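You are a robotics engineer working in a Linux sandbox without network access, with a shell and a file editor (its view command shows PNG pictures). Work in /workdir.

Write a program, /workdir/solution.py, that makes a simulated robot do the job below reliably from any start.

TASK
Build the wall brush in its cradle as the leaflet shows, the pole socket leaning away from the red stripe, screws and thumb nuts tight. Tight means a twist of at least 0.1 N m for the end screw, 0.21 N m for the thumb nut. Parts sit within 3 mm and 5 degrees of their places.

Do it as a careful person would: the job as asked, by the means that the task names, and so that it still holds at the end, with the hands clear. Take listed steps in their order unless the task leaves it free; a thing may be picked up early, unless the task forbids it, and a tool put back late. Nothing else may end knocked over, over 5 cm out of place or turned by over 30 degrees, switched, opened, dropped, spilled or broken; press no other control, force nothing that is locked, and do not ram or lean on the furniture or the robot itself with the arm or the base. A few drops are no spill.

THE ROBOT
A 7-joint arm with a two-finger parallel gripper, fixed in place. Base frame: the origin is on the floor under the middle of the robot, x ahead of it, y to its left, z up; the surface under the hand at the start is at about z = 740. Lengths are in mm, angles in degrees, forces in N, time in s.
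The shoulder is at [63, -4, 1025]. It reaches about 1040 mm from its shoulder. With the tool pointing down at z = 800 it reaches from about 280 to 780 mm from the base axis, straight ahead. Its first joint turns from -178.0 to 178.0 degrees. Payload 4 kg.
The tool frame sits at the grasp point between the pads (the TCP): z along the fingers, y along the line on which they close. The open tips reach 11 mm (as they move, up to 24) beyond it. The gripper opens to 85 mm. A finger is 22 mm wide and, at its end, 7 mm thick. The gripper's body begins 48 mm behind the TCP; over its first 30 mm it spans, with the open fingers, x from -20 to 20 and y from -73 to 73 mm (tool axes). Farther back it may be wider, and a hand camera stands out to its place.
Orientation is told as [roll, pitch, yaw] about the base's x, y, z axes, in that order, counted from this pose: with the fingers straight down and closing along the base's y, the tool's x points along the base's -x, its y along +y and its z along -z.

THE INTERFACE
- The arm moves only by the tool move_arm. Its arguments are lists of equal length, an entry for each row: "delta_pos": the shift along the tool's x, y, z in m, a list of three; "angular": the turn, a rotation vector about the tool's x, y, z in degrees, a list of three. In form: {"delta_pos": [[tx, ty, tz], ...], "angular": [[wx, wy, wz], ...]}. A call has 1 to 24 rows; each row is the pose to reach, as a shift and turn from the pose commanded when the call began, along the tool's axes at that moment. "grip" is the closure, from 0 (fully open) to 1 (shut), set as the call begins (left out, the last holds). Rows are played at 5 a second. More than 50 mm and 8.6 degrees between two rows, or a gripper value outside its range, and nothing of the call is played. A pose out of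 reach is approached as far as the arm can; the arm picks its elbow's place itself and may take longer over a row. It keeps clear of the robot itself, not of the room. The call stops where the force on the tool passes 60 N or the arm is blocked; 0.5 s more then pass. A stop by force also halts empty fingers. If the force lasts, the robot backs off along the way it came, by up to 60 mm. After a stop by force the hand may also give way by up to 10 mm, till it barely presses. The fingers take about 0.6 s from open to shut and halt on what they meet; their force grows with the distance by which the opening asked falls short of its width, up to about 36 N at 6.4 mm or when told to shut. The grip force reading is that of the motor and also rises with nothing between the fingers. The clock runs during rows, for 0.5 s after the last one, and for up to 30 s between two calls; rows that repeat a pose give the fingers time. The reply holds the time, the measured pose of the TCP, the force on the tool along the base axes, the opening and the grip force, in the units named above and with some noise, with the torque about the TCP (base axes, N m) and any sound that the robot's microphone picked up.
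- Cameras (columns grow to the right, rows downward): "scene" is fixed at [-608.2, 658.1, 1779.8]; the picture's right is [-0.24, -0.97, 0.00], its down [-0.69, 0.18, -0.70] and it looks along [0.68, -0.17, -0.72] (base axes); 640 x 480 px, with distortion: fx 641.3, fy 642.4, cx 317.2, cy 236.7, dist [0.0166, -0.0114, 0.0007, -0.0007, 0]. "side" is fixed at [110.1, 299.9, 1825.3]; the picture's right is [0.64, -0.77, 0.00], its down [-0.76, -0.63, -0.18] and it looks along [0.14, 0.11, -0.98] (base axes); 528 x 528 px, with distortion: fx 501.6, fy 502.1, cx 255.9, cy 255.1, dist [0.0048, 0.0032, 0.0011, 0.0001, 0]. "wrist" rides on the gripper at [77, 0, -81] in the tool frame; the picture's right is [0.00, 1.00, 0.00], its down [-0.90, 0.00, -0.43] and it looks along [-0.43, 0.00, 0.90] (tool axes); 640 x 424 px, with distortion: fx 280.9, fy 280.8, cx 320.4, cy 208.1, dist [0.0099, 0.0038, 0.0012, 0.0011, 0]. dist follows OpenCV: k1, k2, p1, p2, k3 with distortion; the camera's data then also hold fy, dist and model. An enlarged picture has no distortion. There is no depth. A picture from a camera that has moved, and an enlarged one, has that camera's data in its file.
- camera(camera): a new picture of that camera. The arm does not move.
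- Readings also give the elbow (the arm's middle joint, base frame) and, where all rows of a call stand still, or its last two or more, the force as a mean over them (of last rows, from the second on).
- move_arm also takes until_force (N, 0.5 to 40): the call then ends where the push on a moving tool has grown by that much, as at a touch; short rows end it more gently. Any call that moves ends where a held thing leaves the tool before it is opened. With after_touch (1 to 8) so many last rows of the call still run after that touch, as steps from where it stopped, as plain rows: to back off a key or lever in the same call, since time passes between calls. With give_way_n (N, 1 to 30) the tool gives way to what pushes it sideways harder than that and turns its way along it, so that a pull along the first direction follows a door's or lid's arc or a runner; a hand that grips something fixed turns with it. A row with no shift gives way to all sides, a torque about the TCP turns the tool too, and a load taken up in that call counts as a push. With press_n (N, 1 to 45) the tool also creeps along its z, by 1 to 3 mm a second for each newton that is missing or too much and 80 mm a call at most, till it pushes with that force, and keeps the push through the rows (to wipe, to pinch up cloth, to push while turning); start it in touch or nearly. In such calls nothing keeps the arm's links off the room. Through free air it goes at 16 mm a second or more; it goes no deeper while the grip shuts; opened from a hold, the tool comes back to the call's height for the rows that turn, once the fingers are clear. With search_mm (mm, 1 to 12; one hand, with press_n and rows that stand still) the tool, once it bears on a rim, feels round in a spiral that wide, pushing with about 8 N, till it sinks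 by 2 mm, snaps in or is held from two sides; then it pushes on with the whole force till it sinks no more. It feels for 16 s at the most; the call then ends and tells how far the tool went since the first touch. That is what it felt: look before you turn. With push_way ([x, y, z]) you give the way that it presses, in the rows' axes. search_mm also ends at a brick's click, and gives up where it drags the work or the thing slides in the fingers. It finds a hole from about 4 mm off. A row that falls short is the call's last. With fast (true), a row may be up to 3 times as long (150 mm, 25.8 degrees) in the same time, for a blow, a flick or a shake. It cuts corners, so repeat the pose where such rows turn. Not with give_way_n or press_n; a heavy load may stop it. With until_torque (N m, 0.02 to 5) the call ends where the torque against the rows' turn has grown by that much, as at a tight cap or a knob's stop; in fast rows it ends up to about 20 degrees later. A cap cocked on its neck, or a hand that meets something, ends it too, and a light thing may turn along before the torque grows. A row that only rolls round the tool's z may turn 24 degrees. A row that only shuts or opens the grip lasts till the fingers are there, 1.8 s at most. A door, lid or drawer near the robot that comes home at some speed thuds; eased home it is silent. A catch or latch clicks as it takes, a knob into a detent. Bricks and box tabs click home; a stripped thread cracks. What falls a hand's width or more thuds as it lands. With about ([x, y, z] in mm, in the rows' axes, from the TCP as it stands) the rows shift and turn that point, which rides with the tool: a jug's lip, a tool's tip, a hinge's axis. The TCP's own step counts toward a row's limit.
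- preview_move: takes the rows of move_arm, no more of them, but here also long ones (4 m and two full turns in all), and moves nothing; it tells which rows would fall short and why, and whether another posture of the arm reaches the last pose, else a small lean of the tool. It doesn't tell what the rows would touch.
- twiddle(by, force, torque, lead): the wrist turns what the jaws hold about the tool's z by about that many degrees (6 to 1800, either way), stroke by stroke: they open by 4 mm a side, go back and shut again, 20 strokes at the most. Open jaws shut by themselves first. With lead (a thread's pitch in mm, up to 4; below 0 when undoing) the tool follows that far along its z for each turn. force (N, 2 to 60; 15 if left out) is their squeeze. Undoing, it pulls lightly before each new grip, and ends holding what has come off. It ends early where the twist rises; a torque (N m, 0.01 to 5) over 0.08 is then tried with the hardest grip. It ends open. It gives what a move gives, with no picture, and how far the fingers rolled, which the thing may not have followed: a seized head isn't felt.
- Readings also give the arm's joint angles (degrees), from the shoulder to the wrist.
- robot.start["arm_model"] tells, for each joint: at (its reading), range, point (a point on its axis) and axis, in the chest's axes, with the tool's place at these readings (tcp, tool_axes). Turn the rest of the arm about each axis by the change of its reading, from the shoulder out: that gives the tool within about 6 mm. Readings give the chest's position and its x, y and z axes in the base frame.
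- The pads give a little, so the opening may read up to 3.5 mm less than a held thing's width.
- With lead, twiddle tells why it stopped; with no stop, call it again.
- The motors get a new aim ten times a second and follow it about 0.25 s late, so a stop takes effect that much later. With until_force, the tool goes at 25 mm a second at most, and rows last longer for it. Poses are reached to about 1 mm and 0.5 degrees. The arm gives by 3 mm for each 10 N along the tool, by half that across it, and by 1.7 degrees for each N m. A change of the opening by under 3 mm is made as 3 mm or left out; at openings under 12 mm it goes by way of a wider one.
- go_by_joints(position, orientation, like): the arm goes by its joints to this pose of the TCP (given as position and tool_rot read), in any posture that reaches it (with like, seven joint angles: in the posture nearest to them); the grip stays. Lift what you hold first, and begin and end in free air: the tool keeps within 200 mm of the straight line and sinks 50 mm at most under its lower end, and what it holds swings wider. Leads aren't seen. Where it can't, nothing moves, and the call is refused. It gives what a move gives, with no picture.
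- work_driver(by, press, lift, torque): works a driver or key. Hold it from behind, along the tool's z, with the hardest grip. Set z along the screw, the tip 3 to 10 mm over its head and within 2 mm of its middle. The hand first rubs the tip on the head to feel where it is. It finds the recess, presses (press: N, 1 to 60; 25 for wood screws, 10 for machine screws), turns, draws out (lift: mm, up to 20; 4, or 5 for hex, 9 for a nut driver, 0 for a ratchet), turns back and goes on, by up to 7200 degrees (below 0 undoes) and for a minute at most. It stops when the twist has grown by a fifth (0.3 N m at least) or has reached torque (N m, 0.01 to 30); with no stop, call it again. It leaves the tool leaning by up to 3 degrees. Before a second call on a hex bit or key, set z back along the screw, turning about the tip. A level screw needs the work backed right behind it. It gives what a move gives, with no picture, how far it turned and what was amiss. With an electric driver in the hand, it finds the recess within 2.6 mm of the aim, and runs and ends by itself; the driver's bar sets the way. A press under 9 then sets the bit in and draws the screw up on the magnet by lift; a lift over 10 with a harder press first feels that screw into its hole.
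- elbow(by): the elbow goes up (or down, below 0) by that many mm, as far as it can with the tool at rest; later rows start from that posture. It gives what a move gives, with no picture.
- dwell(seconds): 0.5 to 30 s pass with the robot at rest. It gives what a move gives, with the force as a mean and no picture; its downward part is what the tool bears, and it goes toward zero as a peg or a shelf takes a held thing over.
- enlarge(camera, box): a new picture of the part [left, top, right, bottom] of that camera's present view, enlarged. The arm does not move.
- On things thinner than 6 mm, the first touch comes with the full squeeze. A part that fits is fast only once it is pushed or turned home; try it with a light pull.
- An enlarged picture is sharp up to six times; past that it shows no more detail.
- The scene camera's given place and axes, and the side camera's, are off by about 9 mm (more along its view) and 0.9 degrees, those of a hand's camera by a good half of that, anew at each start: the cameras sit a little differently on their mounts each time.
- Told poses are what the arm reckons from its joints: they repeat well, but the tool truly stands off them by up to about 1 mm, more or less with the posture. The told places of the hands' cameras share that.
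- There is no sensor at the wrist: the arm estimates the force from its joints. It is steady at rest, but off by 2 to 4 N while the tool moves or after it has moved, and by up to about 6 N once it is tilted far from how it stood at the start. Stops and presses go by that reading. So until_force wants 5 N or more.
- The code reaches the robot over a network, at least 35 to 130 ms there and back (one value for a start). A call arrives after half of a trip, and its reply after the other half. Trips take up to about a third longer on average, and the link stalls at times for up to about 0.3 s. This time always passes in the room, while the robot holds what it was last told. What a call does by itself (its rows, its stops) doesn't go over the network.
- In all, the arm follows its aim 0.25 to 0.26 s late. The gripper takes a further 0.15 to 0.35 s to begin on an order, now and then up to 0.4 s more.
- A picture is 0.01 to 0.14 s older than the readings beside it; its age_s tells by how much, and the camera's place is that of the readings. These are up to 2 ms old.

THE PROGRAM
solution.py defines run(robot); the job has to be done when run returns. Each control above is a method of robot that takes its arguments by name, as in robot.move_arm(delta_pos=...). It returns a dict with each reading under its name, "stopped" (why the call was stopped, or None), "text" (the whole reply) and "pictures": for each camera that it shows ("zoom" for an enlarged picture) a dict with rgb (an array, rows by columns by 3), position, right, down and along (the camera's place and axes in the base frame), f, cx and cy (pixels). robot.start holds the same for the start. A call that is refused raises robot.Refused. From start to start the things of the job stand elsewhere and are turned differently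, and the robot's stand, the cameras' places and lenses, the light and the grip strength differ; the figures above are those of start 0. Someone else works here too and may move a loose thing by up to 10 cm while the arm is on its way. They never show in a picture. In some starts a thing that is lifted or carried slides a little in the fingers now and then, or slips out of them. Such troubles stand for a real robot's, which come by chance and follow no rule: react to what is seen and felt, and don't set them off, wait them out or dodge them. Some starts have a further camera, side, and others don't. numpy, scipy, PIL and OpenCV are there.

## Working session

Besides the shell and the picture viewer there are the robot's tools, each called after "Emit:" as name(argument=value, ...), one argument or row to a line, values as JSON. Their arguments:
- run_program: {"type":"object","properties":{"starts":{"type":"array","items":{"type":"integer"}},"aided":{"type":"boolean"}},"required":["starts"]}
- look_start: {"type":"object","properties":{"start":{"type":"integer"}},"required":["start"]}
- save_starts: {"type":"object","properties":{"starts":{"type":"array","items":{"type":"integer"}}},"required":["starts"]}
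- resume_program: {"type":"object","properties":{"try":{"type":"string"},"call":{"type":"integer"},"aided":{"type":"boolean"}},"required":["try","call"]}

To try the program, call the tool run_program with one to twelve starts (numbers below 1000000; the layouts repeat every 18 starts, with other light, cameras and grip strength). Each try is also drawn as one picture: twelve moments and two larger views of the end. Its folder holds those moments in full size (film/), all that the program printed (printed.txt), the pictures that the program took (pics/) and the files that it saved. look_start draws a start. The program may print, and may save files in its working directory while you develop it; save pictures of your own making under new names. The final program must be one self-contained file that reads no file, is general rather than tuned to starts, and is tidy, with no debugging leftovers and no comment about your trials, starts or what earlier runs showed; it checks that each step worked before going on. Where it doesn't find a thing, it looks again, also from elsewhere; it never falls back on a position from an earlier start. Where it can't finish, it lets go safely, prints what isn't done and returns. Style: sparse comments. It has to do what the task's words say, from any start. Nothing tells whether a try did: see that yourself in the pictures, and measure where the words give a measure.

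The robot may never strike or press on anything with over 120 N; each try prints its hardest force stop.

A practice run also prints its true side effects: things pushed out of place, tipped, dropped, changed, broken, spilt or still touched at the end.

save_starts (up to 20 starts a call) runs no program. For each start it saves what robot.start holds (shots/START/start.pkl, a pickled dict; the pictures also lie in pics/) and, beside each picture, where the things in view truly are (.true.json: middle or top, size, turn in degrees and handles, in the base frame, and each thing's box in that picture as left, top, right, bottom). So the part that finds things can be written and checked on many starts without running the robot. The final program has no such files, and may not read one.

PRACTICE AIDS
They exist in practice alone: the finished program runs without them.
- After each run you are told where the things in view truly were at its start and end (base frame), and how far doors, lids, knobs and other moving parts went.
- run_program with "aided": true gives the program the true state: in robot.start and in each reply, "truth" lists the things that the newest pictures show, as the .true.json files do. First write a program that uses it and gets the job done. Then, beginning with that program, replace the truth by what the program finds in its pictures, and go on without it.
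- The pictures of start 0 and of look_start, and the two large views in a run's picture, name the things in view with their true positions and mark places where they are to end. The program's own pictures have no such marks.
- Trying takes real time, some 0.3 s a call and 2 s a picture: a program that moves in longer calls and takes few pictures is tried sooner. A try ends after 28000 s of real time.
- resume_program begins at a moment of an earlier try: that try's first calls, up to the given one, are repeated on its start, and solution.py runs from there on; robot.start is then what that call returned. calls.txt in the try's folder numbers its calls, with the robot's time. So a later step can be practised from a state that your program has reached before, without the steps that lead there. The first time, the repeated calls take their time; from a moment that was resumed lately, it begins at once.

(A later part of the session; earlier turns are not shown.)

```bash
cd /workdir; cat dev/p1*.py dev/p2*.py
```

```text
"""Builds the wall brush in its cradle, guided by the wrist camera. Lengths in mm, angles in degrees."""
import collections
import contextlib
import functools
import itertools

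import cv2
import numpy as np
from scipy import ndimage
from scipy.spatial.transform import Rotation

UP = np.array([0.0, 0.0, 1.0])
TOOL_DOWN = np.diag([-1.0, 1.0, -1.0, 1.0])


class Trouble(Exception):
    """A step did not work out."""


# ---------------------------------------------------------------- geometry

def shift(x=0.0, y=0.0, z=0.0):
    T = np.eye(4)
    T[:3, 3] = x, y, z
    return T


def turn(x=0.0, y=0.0, z=0.0):
    """The turn given by a rotation vector."""
    T = np.eye(4)
    T[:3, :3] = cv2.Rodrigues(np.radians(np.array([x, y, z], float)))[0]
    return T


def twist(v):
    return shift(*v[:3]) @ turn(*v[3:6])


def untwist(T):
    return np.r_[T[:3, 3], Rotation.from_matrix(T[:3, :3]).as_rotvec(degrees=True)]


def inv(T):
    out = np.eye(4)
    out[:3, :3] = T[:3, :3].T
    out[:3, 3] = -T[:3, :3].T @ T[:3, 3]
    return out


def apply(T, points):
    return np.asarray(points, float) @ T[:3, :3].T + T[:3, 3]


def norm(v):
    return np.linalg.norm(v, axis=-1)


def unit(v):
    v = np.asarray(v, float)
    return v / np.maximum(norm(v), 1e-9)[..., None]


def wrap(angle, period=360.0):
    return (angle + period / 2) % period - period / 2


def bearing(v):
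    return np.degrees(np.arctan2(v[..., 1], v[..., 0]))


def heading(T):
    return float(bearing(T[:3, 0]))


def slope(T):
    return float(np.degrees(np.arccos(np.clip(T[2, 2], -1, 1))))


def gap(A, B):
    """Distance and angle between two poses."""
    v = untwist(inv(A) @ B)
    return norm(v[:3]), norm(v[3:])


def tool_pose(position, yaw, lean=(0.0, 0.0)):
    """Fingers down at this yaw, then swung so that they point along the level vector lean by its length."""
    return shift(*position) @ turn(lean[1], -lean[0], 0) @ turn(z=yaw) @ TOOL_DOWN


def yaw_and_lean(T):
    z = T[:3, 2]
    lean = unit(z[:2]) * np.degrees(np.arccos(np.clip(-z[2], -1, 1)))
    return heading(turn(-lean[1], lean[0], 0) @ T @ TOOL_DOWN), lean


def polar(radius, angle):
    return radius * np.array([np.cos(np.radians(angle)), np.sin(np.radians(angle))])


def box(x, y, z):
    """A box as (pose, half sizes); each argument is a (low, high) pair or a half size."""
    ends = np.array([(-a, a) if np.isscalar(a) else sorted(a) for a in (x, y, z)], float)
    return shift(*ends.mean(1)), (ends[:, 1] - ends[:, 0]) / 2


def bar(a, b, half_x, half_y):
    """A box from a to b, both given as (y, z)."""
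    (y, z), (dy, dz) = np.add(a, b) / 2, np.subtract(b, a)
    return (shift(0, y, z) @ turn(x=-np.degrees(np.arctan2(dy, dz))),
            np.array([half_x, half_y, np.hypot(dy, dz) / 2]))


def placed(T, boxes):
    return [(T @ pose, half) for pose, half in boxes]


def corners(boxes, grow=0.0):
    signs = np.array(list(itertools.product((-1, 1), repeat=3)))
    return [apply(pose, signs * (half + grow)) for pose, half in boxes]


def hull(points):
    return cv2.convexHull(points[:, :2].astype(np.float32))[:, 0]


def skin(boxes, spacing):
    """Points that cover the faces of the boxes."""
    out = []
    for pose, half in boxes:
        axes = [np.linspace(-h, h, int(np.ceil(2 * h / spacing)) + 1) for h in half]
        grid = np.stack(np.meshgrid(*axes), -1).reshape(-1, 3)
        out.append(apply(pose, grid[(np.abs(grid) >= half - 1e-6).any(1)]))
    return np.concatenate(out)


def distance(points, boxes):
    """Signed distance from each point to the nearest box."""
    best = np.full(points.shape[:-1], 1e3, np.float32)
    points = points.astype(np.float32)
    for pose, half in boxes:
        back = inv(pose).astype(np.float32)
        d = np.abs(points @ back[:3, :3].T + back[:3, 3]) - half.astype(np.float32)
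        outside = np.maximum(d, 0)
        deepest = np.maximum(np.maximum(d[..., 0], d[..., 1]), d[..., 2])
        best = np.minimum(best, np.sqrt(np.einsum('...i,...i', outside, outside)) + np.minimum(deepest, 0))
    return best


def inset(outline, points):
    """How far the points lie inside a convex outline."""
    sides = unit(np.roll(outline, -1, 0) - outline)
    inward = sides[:, ::-1] * [-1, 1]
    return (points[..., :2] @ inward.T - (outline * inward).sum(1)).min(-1)


def hidden(eye, points, boxes, margin=0.0):
    """Which points lie behind a box as seen from the eye."""
    out = np.zeros(len(points), bool)
    for pose, half in boxes:
        back = inv(pose)
        start = apply(back, eye)
        ray = apply(back, points) - start
        ray[np.abs(ray) < 1e-9] = 1e-9
        a, b = (-half - margin - start) / ray, (half + margin - start) / ray
        enter, leave = np.minimum(a, b).max(1), np.maximum(a, b).min(1)
        out |= (enter < leave) & (enter > 0) & (enter < 1)
    return out


# ---------------------------------------------------------------- the hand

def fingertip(opening):
    """How far the tips reach beyond the TCP."""
    return float(np.sqrt(57.5 ** 2 - (opening / 2 - 5.7) ** 2) - 33.3)


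def finger_boxes(opening):
    tip, out = fingertip(opening), []
    knuckle = np.array([62, -63 - 24 * opening / 85])
    for side in (1, -1):
        y, mirror = side * opening / 2, np.array([side, 1])
        out += [box(11, (y, y + side * 7.5), (tip - 16, tip)),
                box(11, (y, y + side * 13), (tip - 38, tip - 16)),
                box(14, (y, y + side * 27), (tip - 56, tip - 38)),
                bar((y + side * 24, tip - 46), knuckle * mirror, 14, 9),
                bar((y + side * 8, tip - 44), (side * 13, -77), 20, 7)]
    return out


PALM = [box(20, 45, (-100, -52)), box(36, 40, (-142, -72))]
HAND_BODY = PALM + [box(44, 44, (-355, -142)), box((35, 90), 48, (-172, -132)), box((-60, -35), 24, (-150, -95)),
                    box((62, 108), 17, (-116, -72)), box((35, 75), 10, (-135, -95))]
BODY_POINTS = skin(HAND_BODY, 23)


@functools.lru_cache(None)
def finger_points(opening):
    fingers = finger_boxes(opening)
    return np.r_[skin(fingers[::5], 5.6), skin(fingers, 14)]


# ---------------------------------------------------------------- the arm

class Arm:
    """Reads the robot, tells what it can reach and plays paths."""

    def __init__(self, robot):
        self.robot = robot
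        self.read(robot.start)
        model = robot.start['arm_model']
        points = np.array(model['point']) + robot.start['chest position']
        self.shoulder = np.r_[points[0, :2], points[1, 2]]
        self.upper, self.fore = norm(points[3] - points[1]), norm(points[5] - points[3])
        self.hand = norm(np.array(model['tcp']) - model['point'][5])
        self.asked, self.load = self.opening, None

    def read(self, reply):
        self.reply = reply
        if reply.get('position') is not None:
            self.pose = shift(*reply['position'])
            self.pose[:3, :3] = Rotation.from_euler('xyz', reply['tool_rot'], degrees=True).as_matrix()
            self.pose = self.pose @ TOOL_DOWN
            self.opening = reply['gripper_width']
            self.force = np.array(reply['contact_force'])
            self.joints = np.array(reply['joint angles'])
            self.elbow = np.array(reply['elbow'])
        return reply

    def call(self, control, **arguments):
        try:
            reply = self.read(getattr(self.robot, control)(**arguments))
        except self.robot.Refused as refusal:
            raise Trouble(f'{control} was refused: {refusal}')
        if self.load is not None and self.opening < self.load - 3.5:
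            self.load = None
            raise Trouble('it slipped from the fingers')
        return reply

    def posture(self, poses):
        """Joint angles and elbow places for these poses, with the elbow at its highest."""
        poses = np.asarray(poses).reshape(-1, 4, 4)
        z, y = poses[:, :3, 2], poses[:, :3, 1]
        d = poses[:, :3, 3] - self.hand * z - self.shoulder
        a, b, length = self.upper, self.fore, norm(d)
        bend = np.arccos(np.clip((length ** 2 - a * a - b * b) / (2 * a * b), -1, 1))
        pitch = np.arccos(d[:, 2] / length) - np.arctan2(b * np.sin(bend), a + b * np.cos(bend))
        out = unit(d * [1, 1, 0])
        across = np.cross(UP, out)
        elbow = self.shoulder + a * (out * np.sin(pitch)[:, None] + UP * np.cos(pitch)[:, None])
        fore = out * np.sin(pitch + bend)[:, None] + UP * np.cos(pitch + bend)[:, None]
        hinge = unit(np.cross(fore, z))

        def between(u, v, axis):
            return np.arctan2((np.cross(u, v) * axis).sum(1), (u * v).sum(1))

        angles = [np.radians(bearing(d)), pitch, 0 * pitch, bend, between(across, hinge, -fore),
                  between(fore, z, hinge), between(hinge, -y, -z)]
        return np.degrees(np.stack(angles, 1)), elbow

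    def slack(self, poses):
        """Degrees that each pose leaves to the nearest joint limit or singularity."""
        q = self.posture(poses)[0]
        return np.min([q[:, 3] - 12, 2 * (144 - q[:, 3]), 160 - np.abs(q[:, 4]), 113 - q[:, 5],
                       q[:, 5] - 3 - np.minimum(np.abs(q[:, 4]) / 4, 13), 166 - np.abs(q[:, 6])], 0)

    def within_reach(self, pose):
        """The pose, drawn in or pushed out as far as the arm's length asks."""
        d = pose[:3, 3] - self.hand * pose[:3, 2] - self.shoulder
        spans = [self.upper ** 2 + self.fore ** 2 + 2 * self.upper * self.fore * np.cos(np.radians(bend))
                 for bend in (143, 12.5)]
        near, far = np.sqrt(np.maximum(np.array(spans) - d[2] ** 2, 1))
        radius = norm(d[:2])
        return shift(*(unit(d[:2]) * (np.clip(radius, near, far) - radius))) @ pose

    def raise_elbow(self):
        drop = self.posture(self.pose)[1][0, 2] - self.elbow[2]
        if drop > 6:
            self.call('elbow', by=float(drop + 5))

    def play(self, poses, rest=1, **options):
        """One row for each pose; returns why the arm stopped, or None."""
        poses = list(poses) + [poses[-1]] * rest
        while poses:
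            count = min(len(poses), 24)
            rows = np.array([untwist(inv(self.pose) @ pose) for pose in poses[:count]])
            far = np.flatnonzero(norm(rows[:, 3:]) > 100)
            count = far[0] if len(far) else count
            reply = self.call('move_arm', delta_pos=(rows[:count, :3] / 1000).tolist(),
                              angular=rows[:count, 3:].tolist(), **options)
            if reply['stopped']:
                return reply['stopped']
            if poses[count:] and np.greater(gap(self.pose, poses[count - 1]), (12, 2)).any():
                return 'a row fell short'
            poses = poses[count:]
        return None

    def line(self, goal, step=25.0, spin=6.0, **options):
        v = untwist(inv(self.pose) @ goal)
        count = int(np.ceil(max(norm(v[:3]) / step, norm(v[3:]) / spin, 1)))
        return self.play([self.pose @ twist(v * (i + 1) / count) for i in range(count)], **options)

    def settle(self, goal, within=0.5, point=(0, 0, 0)):
        """Brings this point of the tool to its place; very short moves are not followed, so each starts from above."""
        if max(gap(self.pose, goal)) > 7:
            self.line(shift(z=4) @ goal, step=15)
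        aim = goal
        for count in range(10):
            if self.play([shift(z=4) @ aim, aim]):
                raise Trouble('the hand met something')
            off, askew = apply(goal, point) - apply(self.pose, point), untwist(inv(self.pose) @ goal)[3:]
            if norm(off[:2]) < within * max(count / 4, 1) and norm(askew) < 0.7:
                return
            aim = shift(*0.7 * off) @ self.pose @ shift(*point) @ turn(*0.6 * askew) @ shift(*np.negative(point))

    def grip(self, opening):
        self.asked, self.load = opening, None
        self.play([self.pose], rest=4, grip=float(np.clip(1 - opening / 85, 0, 1)))

    def unwind(self):
        """Rolls the hand about its own axis till the last joint is well inside its range."""
        start, roll = self.pose, self.joints[6] - np.clip(self.joints[6], -60, 60)
        self.play([start @ turn(z=angle) for angle in np.linspace(0, roll, int(abs(roll) / 8) + 2)[1:]])
        self.raise_elbow()

    def sweep(self, start, goal, laps=0):
        """Poses from start to goal, a row apart, turning the long way round if laps is not 0."""
        (yaw0, lean0), (yaw1, lean1) = yaw_and_lean(start), yaw_and_lean(goal)
        spin, way = wrap(yaw1 - yaw0) + 360 * laps, goal[:3, 3] - start[:3, 3]
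        count = int(np.ceil(max(norm(way) / 28, np.hypot(spin, norm(lean1 - lean0)) / 6, 1)))
        return [self.within_reach(tool_pose(start[:3, 3] + t * way, yaw0 + t * spin, lean0 + t * (lean1 - lean0)))
                for t in np.arange(1, count) / count] + [goal]

    def link(self, start, goal):
        """A sweep that the joints can follow, or None."""
        for laps in (0, 1, -1):
            path = self.sweep(start, goal, laps)
            q = self.posture([start] + path)[0]
            if self.slack(path).min() > min(-1, self.slack(start)[0] - 1) and np.abs(np.diff(q, axis=0)).max() < 40:
                return path
        return None

    def clearance(self, poses, points, boxes):
        """For each pose, the least distance of the points (tool frame) and the forearm from the boxes."""
        poses = np.asarray(poses).reshape(-1, 4, 4)
        wrist, elbow = poses[:, :3, 3] - self.hand * poses[:, :3, 2], self.posture(poses)[1]
        forearm = wrist[:, None] + np.linspace(0, 1, 7)[:, None] * (elbow - wrist)[:, None]
        cloud = points @ poses[:, :3, :3].transpose(0, 2, 1) + poses[:, None, :3, 3]
        low, high = cloud.min((0, 1)), cloud.max((0, 1))
        near = [(pose, half) for pose, half in boxes
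                if (np.abs(pose[:3, 3] - (low + high) / 2) - np.abs(pose[:3, :3]) @ half < (high - low) / 2 + 45).all()]
        return np.minimum(np.minimum(distance(cloud, near).min(1), distance(forearm, boxes).min(1) - 55), 45)

    def route(self, goal, points, boxes):
        """A free path to the goal: up, over and down, as low as it can be."""
        start = self.pose
        ends = self.clearance([start, goal], points, boxes)

        def free(path, margin):
            steps = np.array([start] + path)
            run = np.cumsum(norm(np.diff(steps[:, :3, 3], axis=0))
                            + 100 * norm(np.diff(steps[:, :3, :2], axis=0).reshape(-1, 6)))
            need = np.minimum(np.minimum(ends[0] - 2 + 0.2 * run, ends[1] - 2 + 0.2 * (run[-1] - run)), margin)
            return (self.clearance(path, points, boxes) >= need).all()

        def raised(pose, height):
            return self.within_reach(shift(z=max(height - pose[2, 3], 0)) @ pose)

        def candidates():
            yield 22, [goal]
            base = max(start[2, 3], goal[2, 3])
            for margin, extra in itertools.product((22, 10), (0, 30, 60, 100, 150, 210, 280)):
                yield margin, [raised(start, base + extra), raised(goal, base + extra), goal]
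            random = np.random.default_rng(0)
            for margin in np.linspace(22, 4, 300):
                height = base + random.uniform(0, 280)
                middle = (start[:3, 3] + goal[:3, 3]) / 2 + random.normal(0, 110, 3)
                via = tool_pose([*middle[:2], height], random.uniform(0, 360), random.normal(0, 14, 2))
                yield margin, [raised(start, random.uniform(start[2, 3], height)), self.within_reach(via),
                               raised(goal, random.uniform(goal[2, 3], height)), goal]

        for margin, stops in candidates():
            path = []
            for stop in stops:
                last = path[-1] if path else start
                leg = [] if path and max(gap(last, stop)) < 0.01 else self.link(last, stop)
                if leg is None:
                    break
                path += leg
            else:
                if free(path, margin):
                    return path
        raise Trouble('no free way was found')

    def travel(self, goal, points, boxes):
        for _ in range(4):
            path = self.route(goal, points, boxes)
            while path:
                stopped = self.play(path[:14], rest=0 if path[14:] else 1)
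                if stopped and 'force' in stopped:
                    raise Trouble('the hand met something on its way')
                self.raise_elbow()
                if stopped or gap(self.pose, path[:14][-1])[0] > 12:
                    break
                path = path[14:]
            if max(gap(self.pose, goal)) < 3:
                return
            self.mend_posture()
        raise Trouble('the arm did not get to its goal')

    def mend_posture(self):
        """Brings the joints back to the elbow-up posture that all plans assume."""
        wanted = self.posture(self.pose)[0][0]
        wanted[6] = np.clip(wanted[6], -172, 172)
        if np.abs(wanted - self.joints).max() > 45:
            angles = Rotation.from_matrix((self.pose @ TOOL_DOWN)[:3, :3]).as_euler('xyz', degrees=True)
            self.call('go_by_joints', position=self.pose[:3, 3].tolist(), orientation=angles.tolist(),
                      like=wanted.tolist())
```

```bash
cd /workdir; cat dev/p3*.py dev/p4*.py dev/p5*.py
```

```text
# ---------------------------------------------------------------- pictures

def camera_pose(picture):
    T = shift(*picture['position'])
    u, _, v = np.linalg.svd(np.array([picture['right'], picture['down'], picture['along']]).T)
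    T[:3, :3] = u @ v
    return T


class Eye:
    """The wrist camera: its told mount, the error of that mount, and how it renders the table's colour."""

    def __init__(self, arm):
        self.arm = arm
        self.whole = arm.robot.start['pictures']['wrist']
        self.told_mount = inv(arm.pose) @ camera_pose(self.whole)
        self.error = np.eye(4)
        self.balance = np.ones(3, np.float32)

    @property
    def mount(self):
        return self.told_mount @ self.error

    def pixels(self, points, tool):
        """Where points fall in the whole picture, and how deep they lie."""
        p = apply(inv(tool @ self.mount), points)
        depth = np.maximum(p[:, 2:], 1)
        return p[:, :2] / depth * self.whole['f'] + [self.whole['cx'], self.whole['cy']], depth[:, 0]

    def balance_on(self, views):
        """Scales the colours so that the table, the commonest brown, reads (130, 100, 70)."""
        rgb = np.concatenate([view.rgb[view.unveiled()][::7] for view in views])
        r, g, b = rgb.T
        brown = (r > 1.08 * g) & (r < 1.7 * g) & (r > 1.42 * b) & (g < 2 * b) & (g > 30)
        if brown.sum() < 500:
            raise Trouble('the table was not seen')
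        self.balance = (np.array([130, 100, 70]) / np.median(rgb[brown], 0)).astype(np.float32)

    def look(self, points=None):
        """A picture, enlarged on these points."""
        size = np.array(self.whole['rgb'].shape[1::-1], float)
        middle, half = size / 2, size / 2
        if points is not None:
            seen = np.clip(self.pixels(points, self.arm.pose)[0], 0, size)
            low, high = seen.min(0), seen.max(0)
            half = size / 2 * np.clip(((high - low) / size).max(), 1 / 6, 1)
            middle = np.clip((low + high) / 2, half, size - half)
        edges = [int(round(v)) for v in np.r_[middle - half, middle + half]]
        reply = self.arm.call('enlarge', camera='wrist', box=edges)
        return View(self, reply['pictures']['zoom'], self.arm.opening)


class View:
    def __init__(self, eye, picture, opening):
        self.eye, self.opening = eye, opening
        self.rgb = picture['rgb'].astype(np.float32)
        self.f, self.centre = picture['f'], np.array([picture['cx'], picture['cy']])
        self.tool = camera_pose(picture) @ inv(eye.told_mount)

    @property
    def camera(self):
        return self.tool @ self.eye.mount

    def colours(self):
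        return self.rgb * self.eye.balance

    def open(self):
        return self.unveiled().astype(np.float32)

    def project(self, points):
        p = apply(inv(self.camera), points)
        return p[..., :2] / np.maximum(p[..., 2:], 1) * self.f + self.centre

    def cast(self, pixels, height):
        """The points at this height that the pixels show."""
        camera = self.camera
        rays = np.c_[(np.asarray(pixels, float) - self.centre) / self.f, np.ones(len(pixels))] @ camera[:3, :3].T
        return camera[:3, 3] + rays * ((height - camera[2, 3]) / np.minimum(rays[:, 2], -0.02))[:, None]

    def inside(self, pixels, border=0.0):
        return ((pixels >= border) & (pixels <= np.array(self.rgb.shape[1::-1]) - 1 - border)).all(-1)

    def hand(self):
        return placed(self.tool, finger_boxes(self.opening) + PALM)

    def unveiled(self):
        """The pixels that the hand does not cover."""
        mask = np.ones(self.rgb.shape[:2], np.uint8)
        for solid in corners(self.hand(), 2):
            if (apply(inv(self.camera), solid)[:, 2] > 1).any():
                cv2.fillConvexPoly(mask, hull(np.clip(self.project(solid), -2e4, 2e4)).astype(np.int32), 0)
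        return mask > 0


def sample(image, pixels):
    maps = pixels.reshape(-1, pixels.shape[-2], 2).astype(np.float32)
    out = cv2.remap(image, maps[..., 0], maps[..., 1], cv2.INTER_LINEAR, borderMode=cv2.BORDER_REPLICATE)
    return out.reshape(pixels.shape[:-1] + image.shape[2:])


# ---------------------------------------------------------------- the parts

def tinted(rgb, tint):
    """Which colours are of this tint; the table counts as (130, 100, 70)."""
    r, g, b = np.moveaxis(rgb + 1.0, -1, 0)
    grey = (b > 0.69 * r) & (b < 1.15 * r)
    brown = (b > 0.38 * r) & (b < 0.66 * r) & (r < 1.7 * g)
    return {'red': lambda: (r > 2.1 * g) & (r > 45),
            'blue': lambda: (b > 1.25 * r) & (b > 35),
            'yellow': lambda: (b < 0.53 * g) & (g > 55) & (r < 1.8 * g),
            'white': lambda: grey & (g > 118),
            'dark': lambda: grey & (g < 115),
            'wood': lambda: brown & (g > 122),
            'table': lambda: brown & (g < 135),
            'steel': lambda: np.clip(((g + b) / (r + 7) - 1.25) / 0.35, 0, 1)}[tint]()


def rectangle(length, width, x=0.0, y=0.0):
    return np.array([[1, 1], [-1, 1], [-1, -1], [1, -1]]) * [length / 2, width / 2] + [x, y]


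def circle(diameter, x=0.0, y=0.0):
    return polar(diameter / 2, np.arange(0, 360, 15)).T + [x, y]


def lathe(*profile):
    """The corners of a round body, given by pairs of z and diameter."""
    return np.array([[*point, z] for z, diameter in profile for point in circle(diameter)])


def edge_points(polygon, z, side):
    """Points along the polygon, each followed by the direction that leads off the face."""
    rows = []
    for a, b in zip(polygon, np.roll(polygon, -1, 0)):
        length, along = norm(b - a), unit(b - a)
        steps = [length / 2] if length < 8 else np.linspace(2.5, length - 2.5, int(min(length / 1.8, 45)))
        rows += [[*(a + along * step), z, side * along[1], -side * along[0], 0] for step in steps]
    return np.array(rows)


class Shape:
    """A kind of part: the boxes that it fills, and its tinted top face or else the solids that make its outline."""

    def __init__(self, name, tint, top, outline, holes=(), boxes=None, period=180, veils=(), solids=()):
        self.name, self.kind, self.rest, self.fallen = name, self, np.eye(4), []
        self.tint, self.top, self.patches, self.holes, self.period = tint, top, [outline], list(holes), period
        low, high = outline.min(0), outline.max(0)
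        self.boxes = boxes or [box((low[0], high[0]), (low[1], high[1]), (0, top))]
        self.veils, self.solids = list(veils), solids
        self.radius = norm(outline).max()
        self.edges = np.concatenate([edge_points(outline, top, 1)] + [edge_points(hole, top, -1) for hole in holes])


class Fallen(Shape):
    """A part tipped over about x. Pinched across x at its spot, it is set down in the state that comes next."""

    def __init__(self, kind, rest, solids, spot, width, following=None, veils=()):
        cloud = apply(rest, np.concatenate(solids))
        low, high = cloud.min(0), cloud.max(0)
        rest = shift(*-(low + high)[:2] / 2, -low[2]) @ rest
        solids = [apply(rest, solid) for solid in solids]
        super().__init__(f'fallen {kind.name}', kind.tint, 0.65 * (high - low)[2], hull(np.concatenate(solids)), (),
                         placed(rest, kind.boxes), 360, placed(rest, veils), solids)
        self.kind, self.rest, self.patches = kind, rest, [hull(solid) for solid in solids]
        self.spot, self.width, self.following = apply(rest, spot), width, following or kind
        self.righted = self.following.rest @ inv(rest)
        kind.fallen.append(self)


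SCREW_HOLES, STUDS, WINDOWS = (-136, 136), (-54, 54), (-96, -48, 0, 48, 96)
LEDGE = 40.0
TUBE = shift(z=6) @ turn(x=-25)
TUBE_BOX = placed(TUBE, [box(15, 15, (0, 92))])
STUD_BOXES = [box((x - 4, x + 4), 4, (15, 35)) for x in STUDS]
POST_BOXES = [box((x * 125, x * 159), 34, (0, 49)) for x in (-1, 1)]
BLOCK_BOXES = [box(23, 18, (38, 48)), box(20, 15, (26, 38)), box(18, 13, (0, 26))]
HANDLE_BOX = [box(16, 14, (84, 190))]
BLADE = np.array([[x * half, y, z] for z, half in ((0, 0.9), (6, 3), (9, 3)) for x in (-1, 1) for y in (-0.45, 0.45)])
SCREW_AXIS = shift(-13, 0, 2.3) @ turn(y=82)  # the lying screw's tip, with z toward its head

CRADLE = Shape('cradle', 'red', 8.4, rectangle(170, 18, y=-34), period=360, veils=POST_BOXES,
               boxes=[box(165, 45, (0, 8))] + POST_BOXES)
FRAME = Shape('frame', 'blue', 12, rectangle(300, 50),
              [rectangle(41, 31, x) for x in WINDOWS] + [circle(6, x) for x in SCREW_HOLES])
BACK = Shape('back', 'blue', 15, rectangle(300, 50), [circle(6.8, x) for x in SCREW_HOLES], veils=STUD_BOXES,
             boxes=[box(150, 25, (0, 15))] + STUD_BOXES)
WHITE = Shape('white block', 'white', 48, rectangle(45.7, 35.7), boxes=BLOCK_BOXES)
BLACK = Shape('black block', 'dark', 48, rectangle(44.6, 34.7), boxes=BLOCK_BOXES)
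YELLOW = Shape('yellow block', 'yellow', 48, rectangle(45.7, 35.7), boxes=BLOCK_BOXES)
SOCKET = Shape('socket', 'white', 7, rectangle(140, 44), [circle(9.6, x) for x in STUDS], period=360,
               veils=TUBE_BOX + [box(19, 21, (6, 24))], boxes=[box(70, 22, (0, 7))] + TUBE_BOX)
SOCKET_SOLIDS = corners(SOCKET.boxes[:1]) + [apply(TUBE, lathe((8, d), (z, d))) for z, d in ((17, 36), (92, 30))]
NUT = Shape('thumb nut', 'dark', 17, circle(27.6), [circle(9)], period=0)
SCREW = Shape('screw', 'steel', 4.5,
              np.array([[8, 2.3], [-13, 2.3], [-13, -2.3], [8, -2.3], [8, -4.6], [12.5, -4.6], [12.5, 4.6], [8, 4.6]]),
              period=360, boxes=placed(SCREW_AXIS, [box(3, 3, (0, 21)), box(5.5, 5.5, (21, 26))]),
              solids=[apply(SCREW_AXIS, lathe((0, 3.6), (2, 5.9), (21, 5.9))),
                      apply(SCREW_AXIS, lathe((21, 10.8), (24.3, 10.8), (26, 8.6)))])
HEAD = Shape('screw head', 'steel', 0, circle(11), period=0, boxes=[box(5.5, 5.5, (-9, 0))],
             solids=[lathe((-5, 10.8), (-1.7, 10.8), (0, 8.6))])
HEAD.kind = SCREW
DRIVER = Shape('screwdriver', 'red', 180, circle(28), period=0, boxes=HANDLE_BOX + [box(3, 3, (0, 84))],
               solids=[lathe((85, 16), (90.4, 24.8), (108.6, 22)),
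                       lathe((108.6, 22), (134, 30.4), (175, 30.4), (190, 12))])
BIT = Shape('bit', 'steel', 0, circle(12), veils=[box(4, 4, (28, 90))],
            solids=[BLADE, BLADE[:, [1, 0, 2]], lathe((9, 6), (40, 6))])
TOOL_BLOCK = Shape('tool block', 'wood', 70, rectangle(105, 70), veils=placed(shift(z=6), HANDLE_BOX))
SCREW_BLOCK = Shape('screw block', 'wood', 18, rectangle(80, 36))
REST = Shape('frame rest', 'dark', 12,
             np.array([[85, 9], [-85, 9], [-85, 30], [-95, 30], [-95, -30], [-85, -30], [-85, -9],
                       [85, -9], [85, -30], [95, -30], [95, 30], [85, 30]], float),
             boxes=[box(85, 9, (0, 12)), box((85, 95), 30, (0, 12)), box((-95, -85), 30, (0, 12))])
LEAFLET = Shape('leaflet', 'white', 8, rectangle(420, 14, y=9), period=360,
                boxes=placed(turn(x=-30), [box(218, (-2, 10), (0, 310))]) + [box(218, (0, 195), (0, 6))])


def add_fallen_shapes():
    for block in (WHITE, BLACK, YELLOW):
        solids, cap, bristles = corners(BLOCK_BOXES, -0.25), (0, 0, 41), BLOCK_BOXES[2:]
        on_side = Fallen(block, turn(x=81), solids, cap, 46, veils=bristles)
        Fallen(block, turn(x=81) @ turn(z=90), solids, cap, 36, veils=bristles)
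        Fallen(block, turn(x=180), solids, (0, 0, 35), 46, on_side, bristles)
    solids = [lathe((5, 27.8), (17, 27.8)), lathe((0, 17.5), (5, 17.5))]
    on_rim = Fallen(NUT, turn(x=90), solids, (0, 0, 14), 28)
    collar_up = Fallen(NUT, turn(x=180), solids, (0, 0, 3.5), 28, on_rim)
    collar_up.solids, collar_up.period = (), 0
    collar_up.edges = np.r_[edge_points(circle(27.6), 12, 1), edge_points(circle(17.5), 17, 1)]
    for tilt in (-70, 116):
        Fallen(SOCKET, turn(x=tilt), SOCKET_SOLIDS, apply(TUBE, (0, 0, 45)), 30)
    Fallen(DRIVER, turn(x=88), DRIVER.solids, (0, 0, 142), 30)


add_fallen_shapes()


# ---------------------------------------------------------------- finding and fitting

class Plan:
    """A top-down grid over a patch of the table, onto which pictures are laid."""

    def __init__(self, middle, half, cell):
        self.middle, self.cell = middle, cell
        self.xs, self.ys = [np.arange(-h, h + cell / 2, cell) for h in half]

    def points(self, height):
        x, y = np.meshgrid(self.xs, self.ys)
        return apply(self.middle, np.stack([x, y, np.full_like(x, height)], -1))

    def paint(self, views, height, feature):
        """The mean of a feature over the views, steep looks counting most; 0 where nothing was seen."""
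        points = self.points(height)
        total, weight = np.zeros((2,) + points.shape[:2], np.float32)
        for view in views:
            pixels, rays = view.project(points), view.camera[:3, 3] - points
            w = view.inside(pixels) * sample(view.open, pixels)
            w = w * np.clip(rays[..., 2] / norm(rays), 0, 1) ** 6
            total += w * sample(feature(view).astype(np.float32), pixels)
            weight += w
        return total / (weight + 0.01)

    def stencil(self, polygons, holes, yaw, radius):
        size = int((radius + 12) / self.cell)
        image = np.zeros((2 * size + 1,) * 2, np.uint8)
        for value, group in ((255, polygons), (0, holes)):
            for polygon in group:
                corners = polygon @ turn(z=yaw)[:2, :2].T / self.cell + size
                cv2.fillPoly(image, [np.round(corners * 16).astype(np.int32)], value, cv2.LINE_4, 4)
        return image > 0

    def peaks(self, scores, yaws, apart, count):
        """The best places as (score, pose), at least this far apart."""
        best, which = np.max(scores, 0), np.argmax(scores, 0)
        out = []
        for _ in range(count):
            row, col = np.unravel_index(best.argmax(), best.shape)
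            pose = self.middle @ shift(self.xs[col], self.ys[row]) @ turn(z=yaws[which[row, col]])
            out.append((float(best[row, col]), pose))
            best[np.hypot(*np.meshgrid(self.xs - self.xs[col], self.ys - self.ys[row])) < apart] = -9
        return out

    def match(self, shape, views, count=1, allowed=True, yaws=None, raised=0.0):
        """Places where the shape's top face, and not its surroundings, shows its tint."""
        image = self.paint(views, shape.top + raised, lambda view: tinted(view.colours, shape.tint))
        if yaws is None:
            yaws = np.arange(0, shape.period or 1, min(np.degrees(1.5 * self.cell / shape.radius), 12))
        scores = []
        for yaw in yaws:
            face = self.stencil(shape.patches, shape.holes, yaw, shape.radius)
            ring = ~face & (ndimage.distance_transform_edt(~face) * self.cell < 7)
            kernel = (face / face.sum() - (2 if shape is SCREW else 1) * ring / ring.sum()).astype(np.float32)
            scores.append(cv2.filter2D(image, -1, kernel, borderType=cv2.BORDER_REPLICATE) * allowed)
        return [(score, shift(z=raised) @ pose) for score, pose in self.peaks(scores, yaws, 24, count)]


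def profiles(view, pixels, normals, reach):
    """Colours on short lines across the edges, with the steps along these lines."""
    span = int(np.ceil(reach)) + 5
    steps = np.arange(-span, span + 1.0)
    line, along = pixels[:, None] + steps[:, None] * normals[:, None], normals[:, None, ::-1] * [1, -1]
    return steps, np.mean([sample(view.colours, line + k * along) for k in (-2, -1, 0, 1, 2)], 0)


def ridges(colours):
    """How fast the colour changes, where that peaks, and the peak's offset from the step."""
    change = norm(ndimage.gaussian_filter1d(colours, 0.9, axis=1, order=1, mode='nearest'))
    before, after = np.roll(change, 1, 1), np.roll(change, -1, 1)
    peak = (change >= before) & (change > after)
    peak[:, :4] = peak[:, -4:] = False
    return change, peak, np.clip(0.5 * (after - before) / np.maximum(2 * change - before - after, 1e-6), -0.5, 0.5)


def scale_at(view, point):
    """Pixels to the millimetre."""
    return view.f / max(apply(inv(view.camera), point)[2], 30)


def rim(view, shape, pose):
    """Points on the rim of the top face (in the part's own frame), with their normals in the picture."""
    places, outward = apply(pose, shape.edges[:, :3]), shape.edges[:, 3:] @ pose[:3, :3].T
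    pixels = view.project(places)
    normals = unit(view.project(places + 0.3 * np.cross(pose[:3, 2], outward)) - pixels)[:, ::-1] * [1, -1]
    return shape.edges[:, :3], normals * np.sign(((view.project(places + 0.3 * outward) - pixels) * normals).sum(1))[:, None]


def silhouette(view, shape, pose):
    """Points on the solids (in the part's own frame) that make their outline, with their normals in the picture."""
    outlines, points, normals = [], [], []
    for solid in shape.solids:
        pixels = view.project(apply(pose, solid)).astype(np.float32)
        order = cv2.convexHull(pixels, returnPoints=False)[:, 0]
        outlines.append(pixels[order])
        ring, sides = solid[np.r_[order, order[0]]], np.roll(outlines[-1], -1, 0) - outlines[-1]
        run = np.r_[0, np.cumsum(norm(sides))]
        steps = np.arange(0.1, run[-1], max(0.03 * shape.radius * scale_at(view, pose[:3, 3]), 1.5))
        points.append(np.stack([np.interp(steps, run, column) for column in ring.T], 1))
        normals.append(unit(sides[np.searchsorted(run, steps) - 1])[:, ::-1] * [1, -1])
    points, normals = np.concatenate(points), np.concatenate(normals)
    pixels = view.project(apply(pose, points))
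    outer = np.max([inset(outline, pixels) for outline in outlines], 0) < 0.5
    return points[outer], normals[outer]


def contour(view, shape, pose, veils=()):
    """Those points of the part's rim or outline that are in sight, with their normals in the picture."""
    points, normals = (silhouette if shape.solids else rim)(view, shape, pose)
    places, eye = apply(pose, points), view.camera[:3, 3]
    seen = view.inside(view.project(places), 6) & ~hidden(eye, places, veils, 0.5)
    seen &= ~hidden(eye, places, view.hand() + placed(pose, shape.veils), 0.4 if shape.solids else 1.2)
    return points[seen], normals[seen]


def trace(view, shape, pose, reach, veils):
    """Finds the contour near where the pose puts it: (points, their pixels, their normals, number sought)."""
    points, normals = contour(view, shape, pose, veils)
    if len(points) < 4:
        return points[:0], normals[:0], normals[:0], 0
    places = apply(pose, points)
    pixels = view.project(places)
    steps, colours = profiles(view, pixels, normals, max(reach * scale_at(view, places.mean(0)), 2))
    change, peak, offset = ridges(colours)
    within, beyond = np.roll(colours, 3, 1), np.roll(colours, -3, 1)
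    contrast = norm(within - beyond) / (norm(within) + 15)
    shade = 0.8 if shape.tint in ('white', 'wood') else 1
    good = peak & tinted(within / shade, shape.tint) & (contrast > 0.1)
    good &= ~tinted(beyond / shade, shape.tint) | ((norm(beyond) < 0.88 * norm(within)) & (not shape.solids))
    good &= ~tinted(beyond, 'blue') | (shape is not CRADLE)
    good &= change > 0.3 * (change * good).max(1, keepdims=True)
    found, first = good.any(1), good.argmax(1)
    pixels = pixels + (steps[first] + offset[np.arange(len(first)), first])[:, None] * normals
    return points[found], pixels[found], normals[found], len(points)


def misses(view, pose, traced):
    points, pixels, normal, _ = traced
    return ((view.project(apply(pose, points)) - pixels) * normal).sum(1)


def solve(residuals, x, spread, cut, trust):
    """Robust least squares; x is drawn toward 0 by its spread, and residuals beyond cut do not count."""
    for _ in range(4):
        r = residuals(x)
        J = np.array([(residuals(x + 0.01 * e) - r) / 0.01 for e in np.eye(len(x))]).T
        w = trust * np.clip(1 - (r / cut) ** 2, 0, 1) ** 2
        x = x - np.linalg.solve(J.T @ (J * w[:, None]) + np.diag(spread ** -2.0), J.T @ (w * r) + x / spread ** 2)
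    return x


STANDING = (30, 30, 0.05, 0.02, 0.02, 20)
LEANING = (30, 30, 8, 15, 5, 20)
TIPPED = (30, 30, 0.3, 1.5, 0.5, 20)


def fit(shape, pose, views, spread=STANDING, reaches=(5, 2.5, 1, 0.6), veils=(), held=False):
    """Refines a pose (in the tool's frame if held); returns it with the share of the rim that bears it out."""
    x, spread = np.zeros(6), np.r_[spread[:5], spread[5] if shape.period else 0.02]
    bases = [view.tool @ pose if held else pose for view in views]
    scales = np.array([scale_at(view, apply(base, [0, 0, shape.top])) for view, base in zip(views, bases)])
    share = 0.0
    for reach in reaches:
        traces = [trace(view, shape, base @ twist(x), reach, veils) for view, base in zip(views, bases)]
        counts = np.array([len(traced[0]) for traced in traces])
        if counts.sum() < 8:
            return pose, 0.0

        def residuals(v):
            return np.concatenate([misses(view, base @ twist(v), traced) / scale
                                   for view, base, traced, scale in zip(views, bases, traces, scales)])

        x = solve(residuals, x, spread, np.repeat(np.maximum(1.3 * reach, 2 / scales), counts),
                  np.repeat(8 / (counts + 10) / (0.12 ** 2 + (0.3 / scales) ** 2), counts))
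        close = np.abs(residuals(x)) < np.repeat(np.maximum(0.4, 0.9 / scales), counts)
        share = close.sum() / max(sum(traced[3] for traced in traces), 25)
    return pose @ twist(x), float(share)


def edge_field(view, blur):
    """How the colour changes at each pixel, as the xx, xy and yy of its structure tensor."""
    logs = cv2.GaussianBlur(np.log(view.colours + 20), None, blur)
    logs = (logs + 2 * (logs - logs.mean(2, keepdims=True))) * blur
    dy, dx = np.gradient(logs, axis=(0, 1))
    return np.stack([(dx * dx).mean(2), (dx * dy).mean(2), (dy * dy).mean(2)], -1)


def snug(shape, pose, view, spread, veils=()):
    """Moves a pose within its spread till the part's outline lies on edges; returns it with a mark from 0 to 1."""
    random, spread = np.random.default_rng(0), np.array(spread, float)
    scale, best, mark = scale_at(view, pose[:3, 3]), np.zeros(6), 0.0
    size = norm(spread * np.r_[1, 1, 1, [np.radians(shape.radius)] * 3])
    for shrink in (1, 0.3, 0.1, 0.04):
        points, normals = contour(view, shape, pose @ twist(best), veils)
        if len(points) < 12:
            return pose, 0.0
        field = edge_field(view, max(0.05 * shrink * size * scale, 0.15 * scale, 1))
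        tries = best + shrink * spread * np.r_[np.zeros((1, 6)), random.normal(0, 0.7, (3000, 6))]
        moved = points @ Rotation.from_rotvec(tries[:, 3:], degrees=True).as_matrix().transpose(0, 2, 1)
        xx, xy, yy = np.moveaxis(sample(field, view.project(apply(pose, moved + tries[:, None, :3]))), -1, 0)
        across = xx * normals[:, 0] ** 2 + 2 * xy * normals.prod(1) + yy * normals[:, 1] ** 2
        edge = np.sqrt(np.abs(across)) - np.sqrt(np.abs(xx + yy - across))
        marks = (edge / (np.abs(edge) + 0.03)).mean(1)
        winner = np.argmax(marks - 0.01 * ((tries / (spread + 1e-6)) ** 2).sum(1))
        best, mark = tries[winner], marks[winner]
    return pose @ twist(best), float(mark)


def calibrate(eye, views, cradle):
    """Finds the camera's mounting error and the cradle's pose from views of the stripe."""
    spread, x = np.array([6, 6, 6, 1, 1, 1, 30, 30, 0.1, 0.02, 0.02, 10]), np.zeros(12)
    for reach in (14, 8, 4, 2, 1):
        eye.error = twist(x)
        traces = [trace(view, CRADLE, cradle @ twist(x[6:]), reach, ()) for view in views]
        counts = [len(traced[0]) for traced in traces]
        scales = [scale_at(view, cradle[:3, 3]) for view in views]
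        ends = np.concatenate([np.abs(traced[0][:, 0]) > 84 for traced in traces])

        def residuals(v):
            eye.error = twist(v)
            return np.concatenate([misses(view, cradle @ twist(v[6:]), traced) / scale
                                   for view, traced, scale in zip(views, traces, scales)])

        x = solve(residuals, x, spread, 1.5 * reach, np.repeat([30 / (n + 20) for n in counts], counts) * (1 + 3 * ends))
    close = np.abs(residuals(x)) < 0.7
    return cradle @ twist(x[6:]), close.mean() if close[ends].sum() > 8 else 0.0
```

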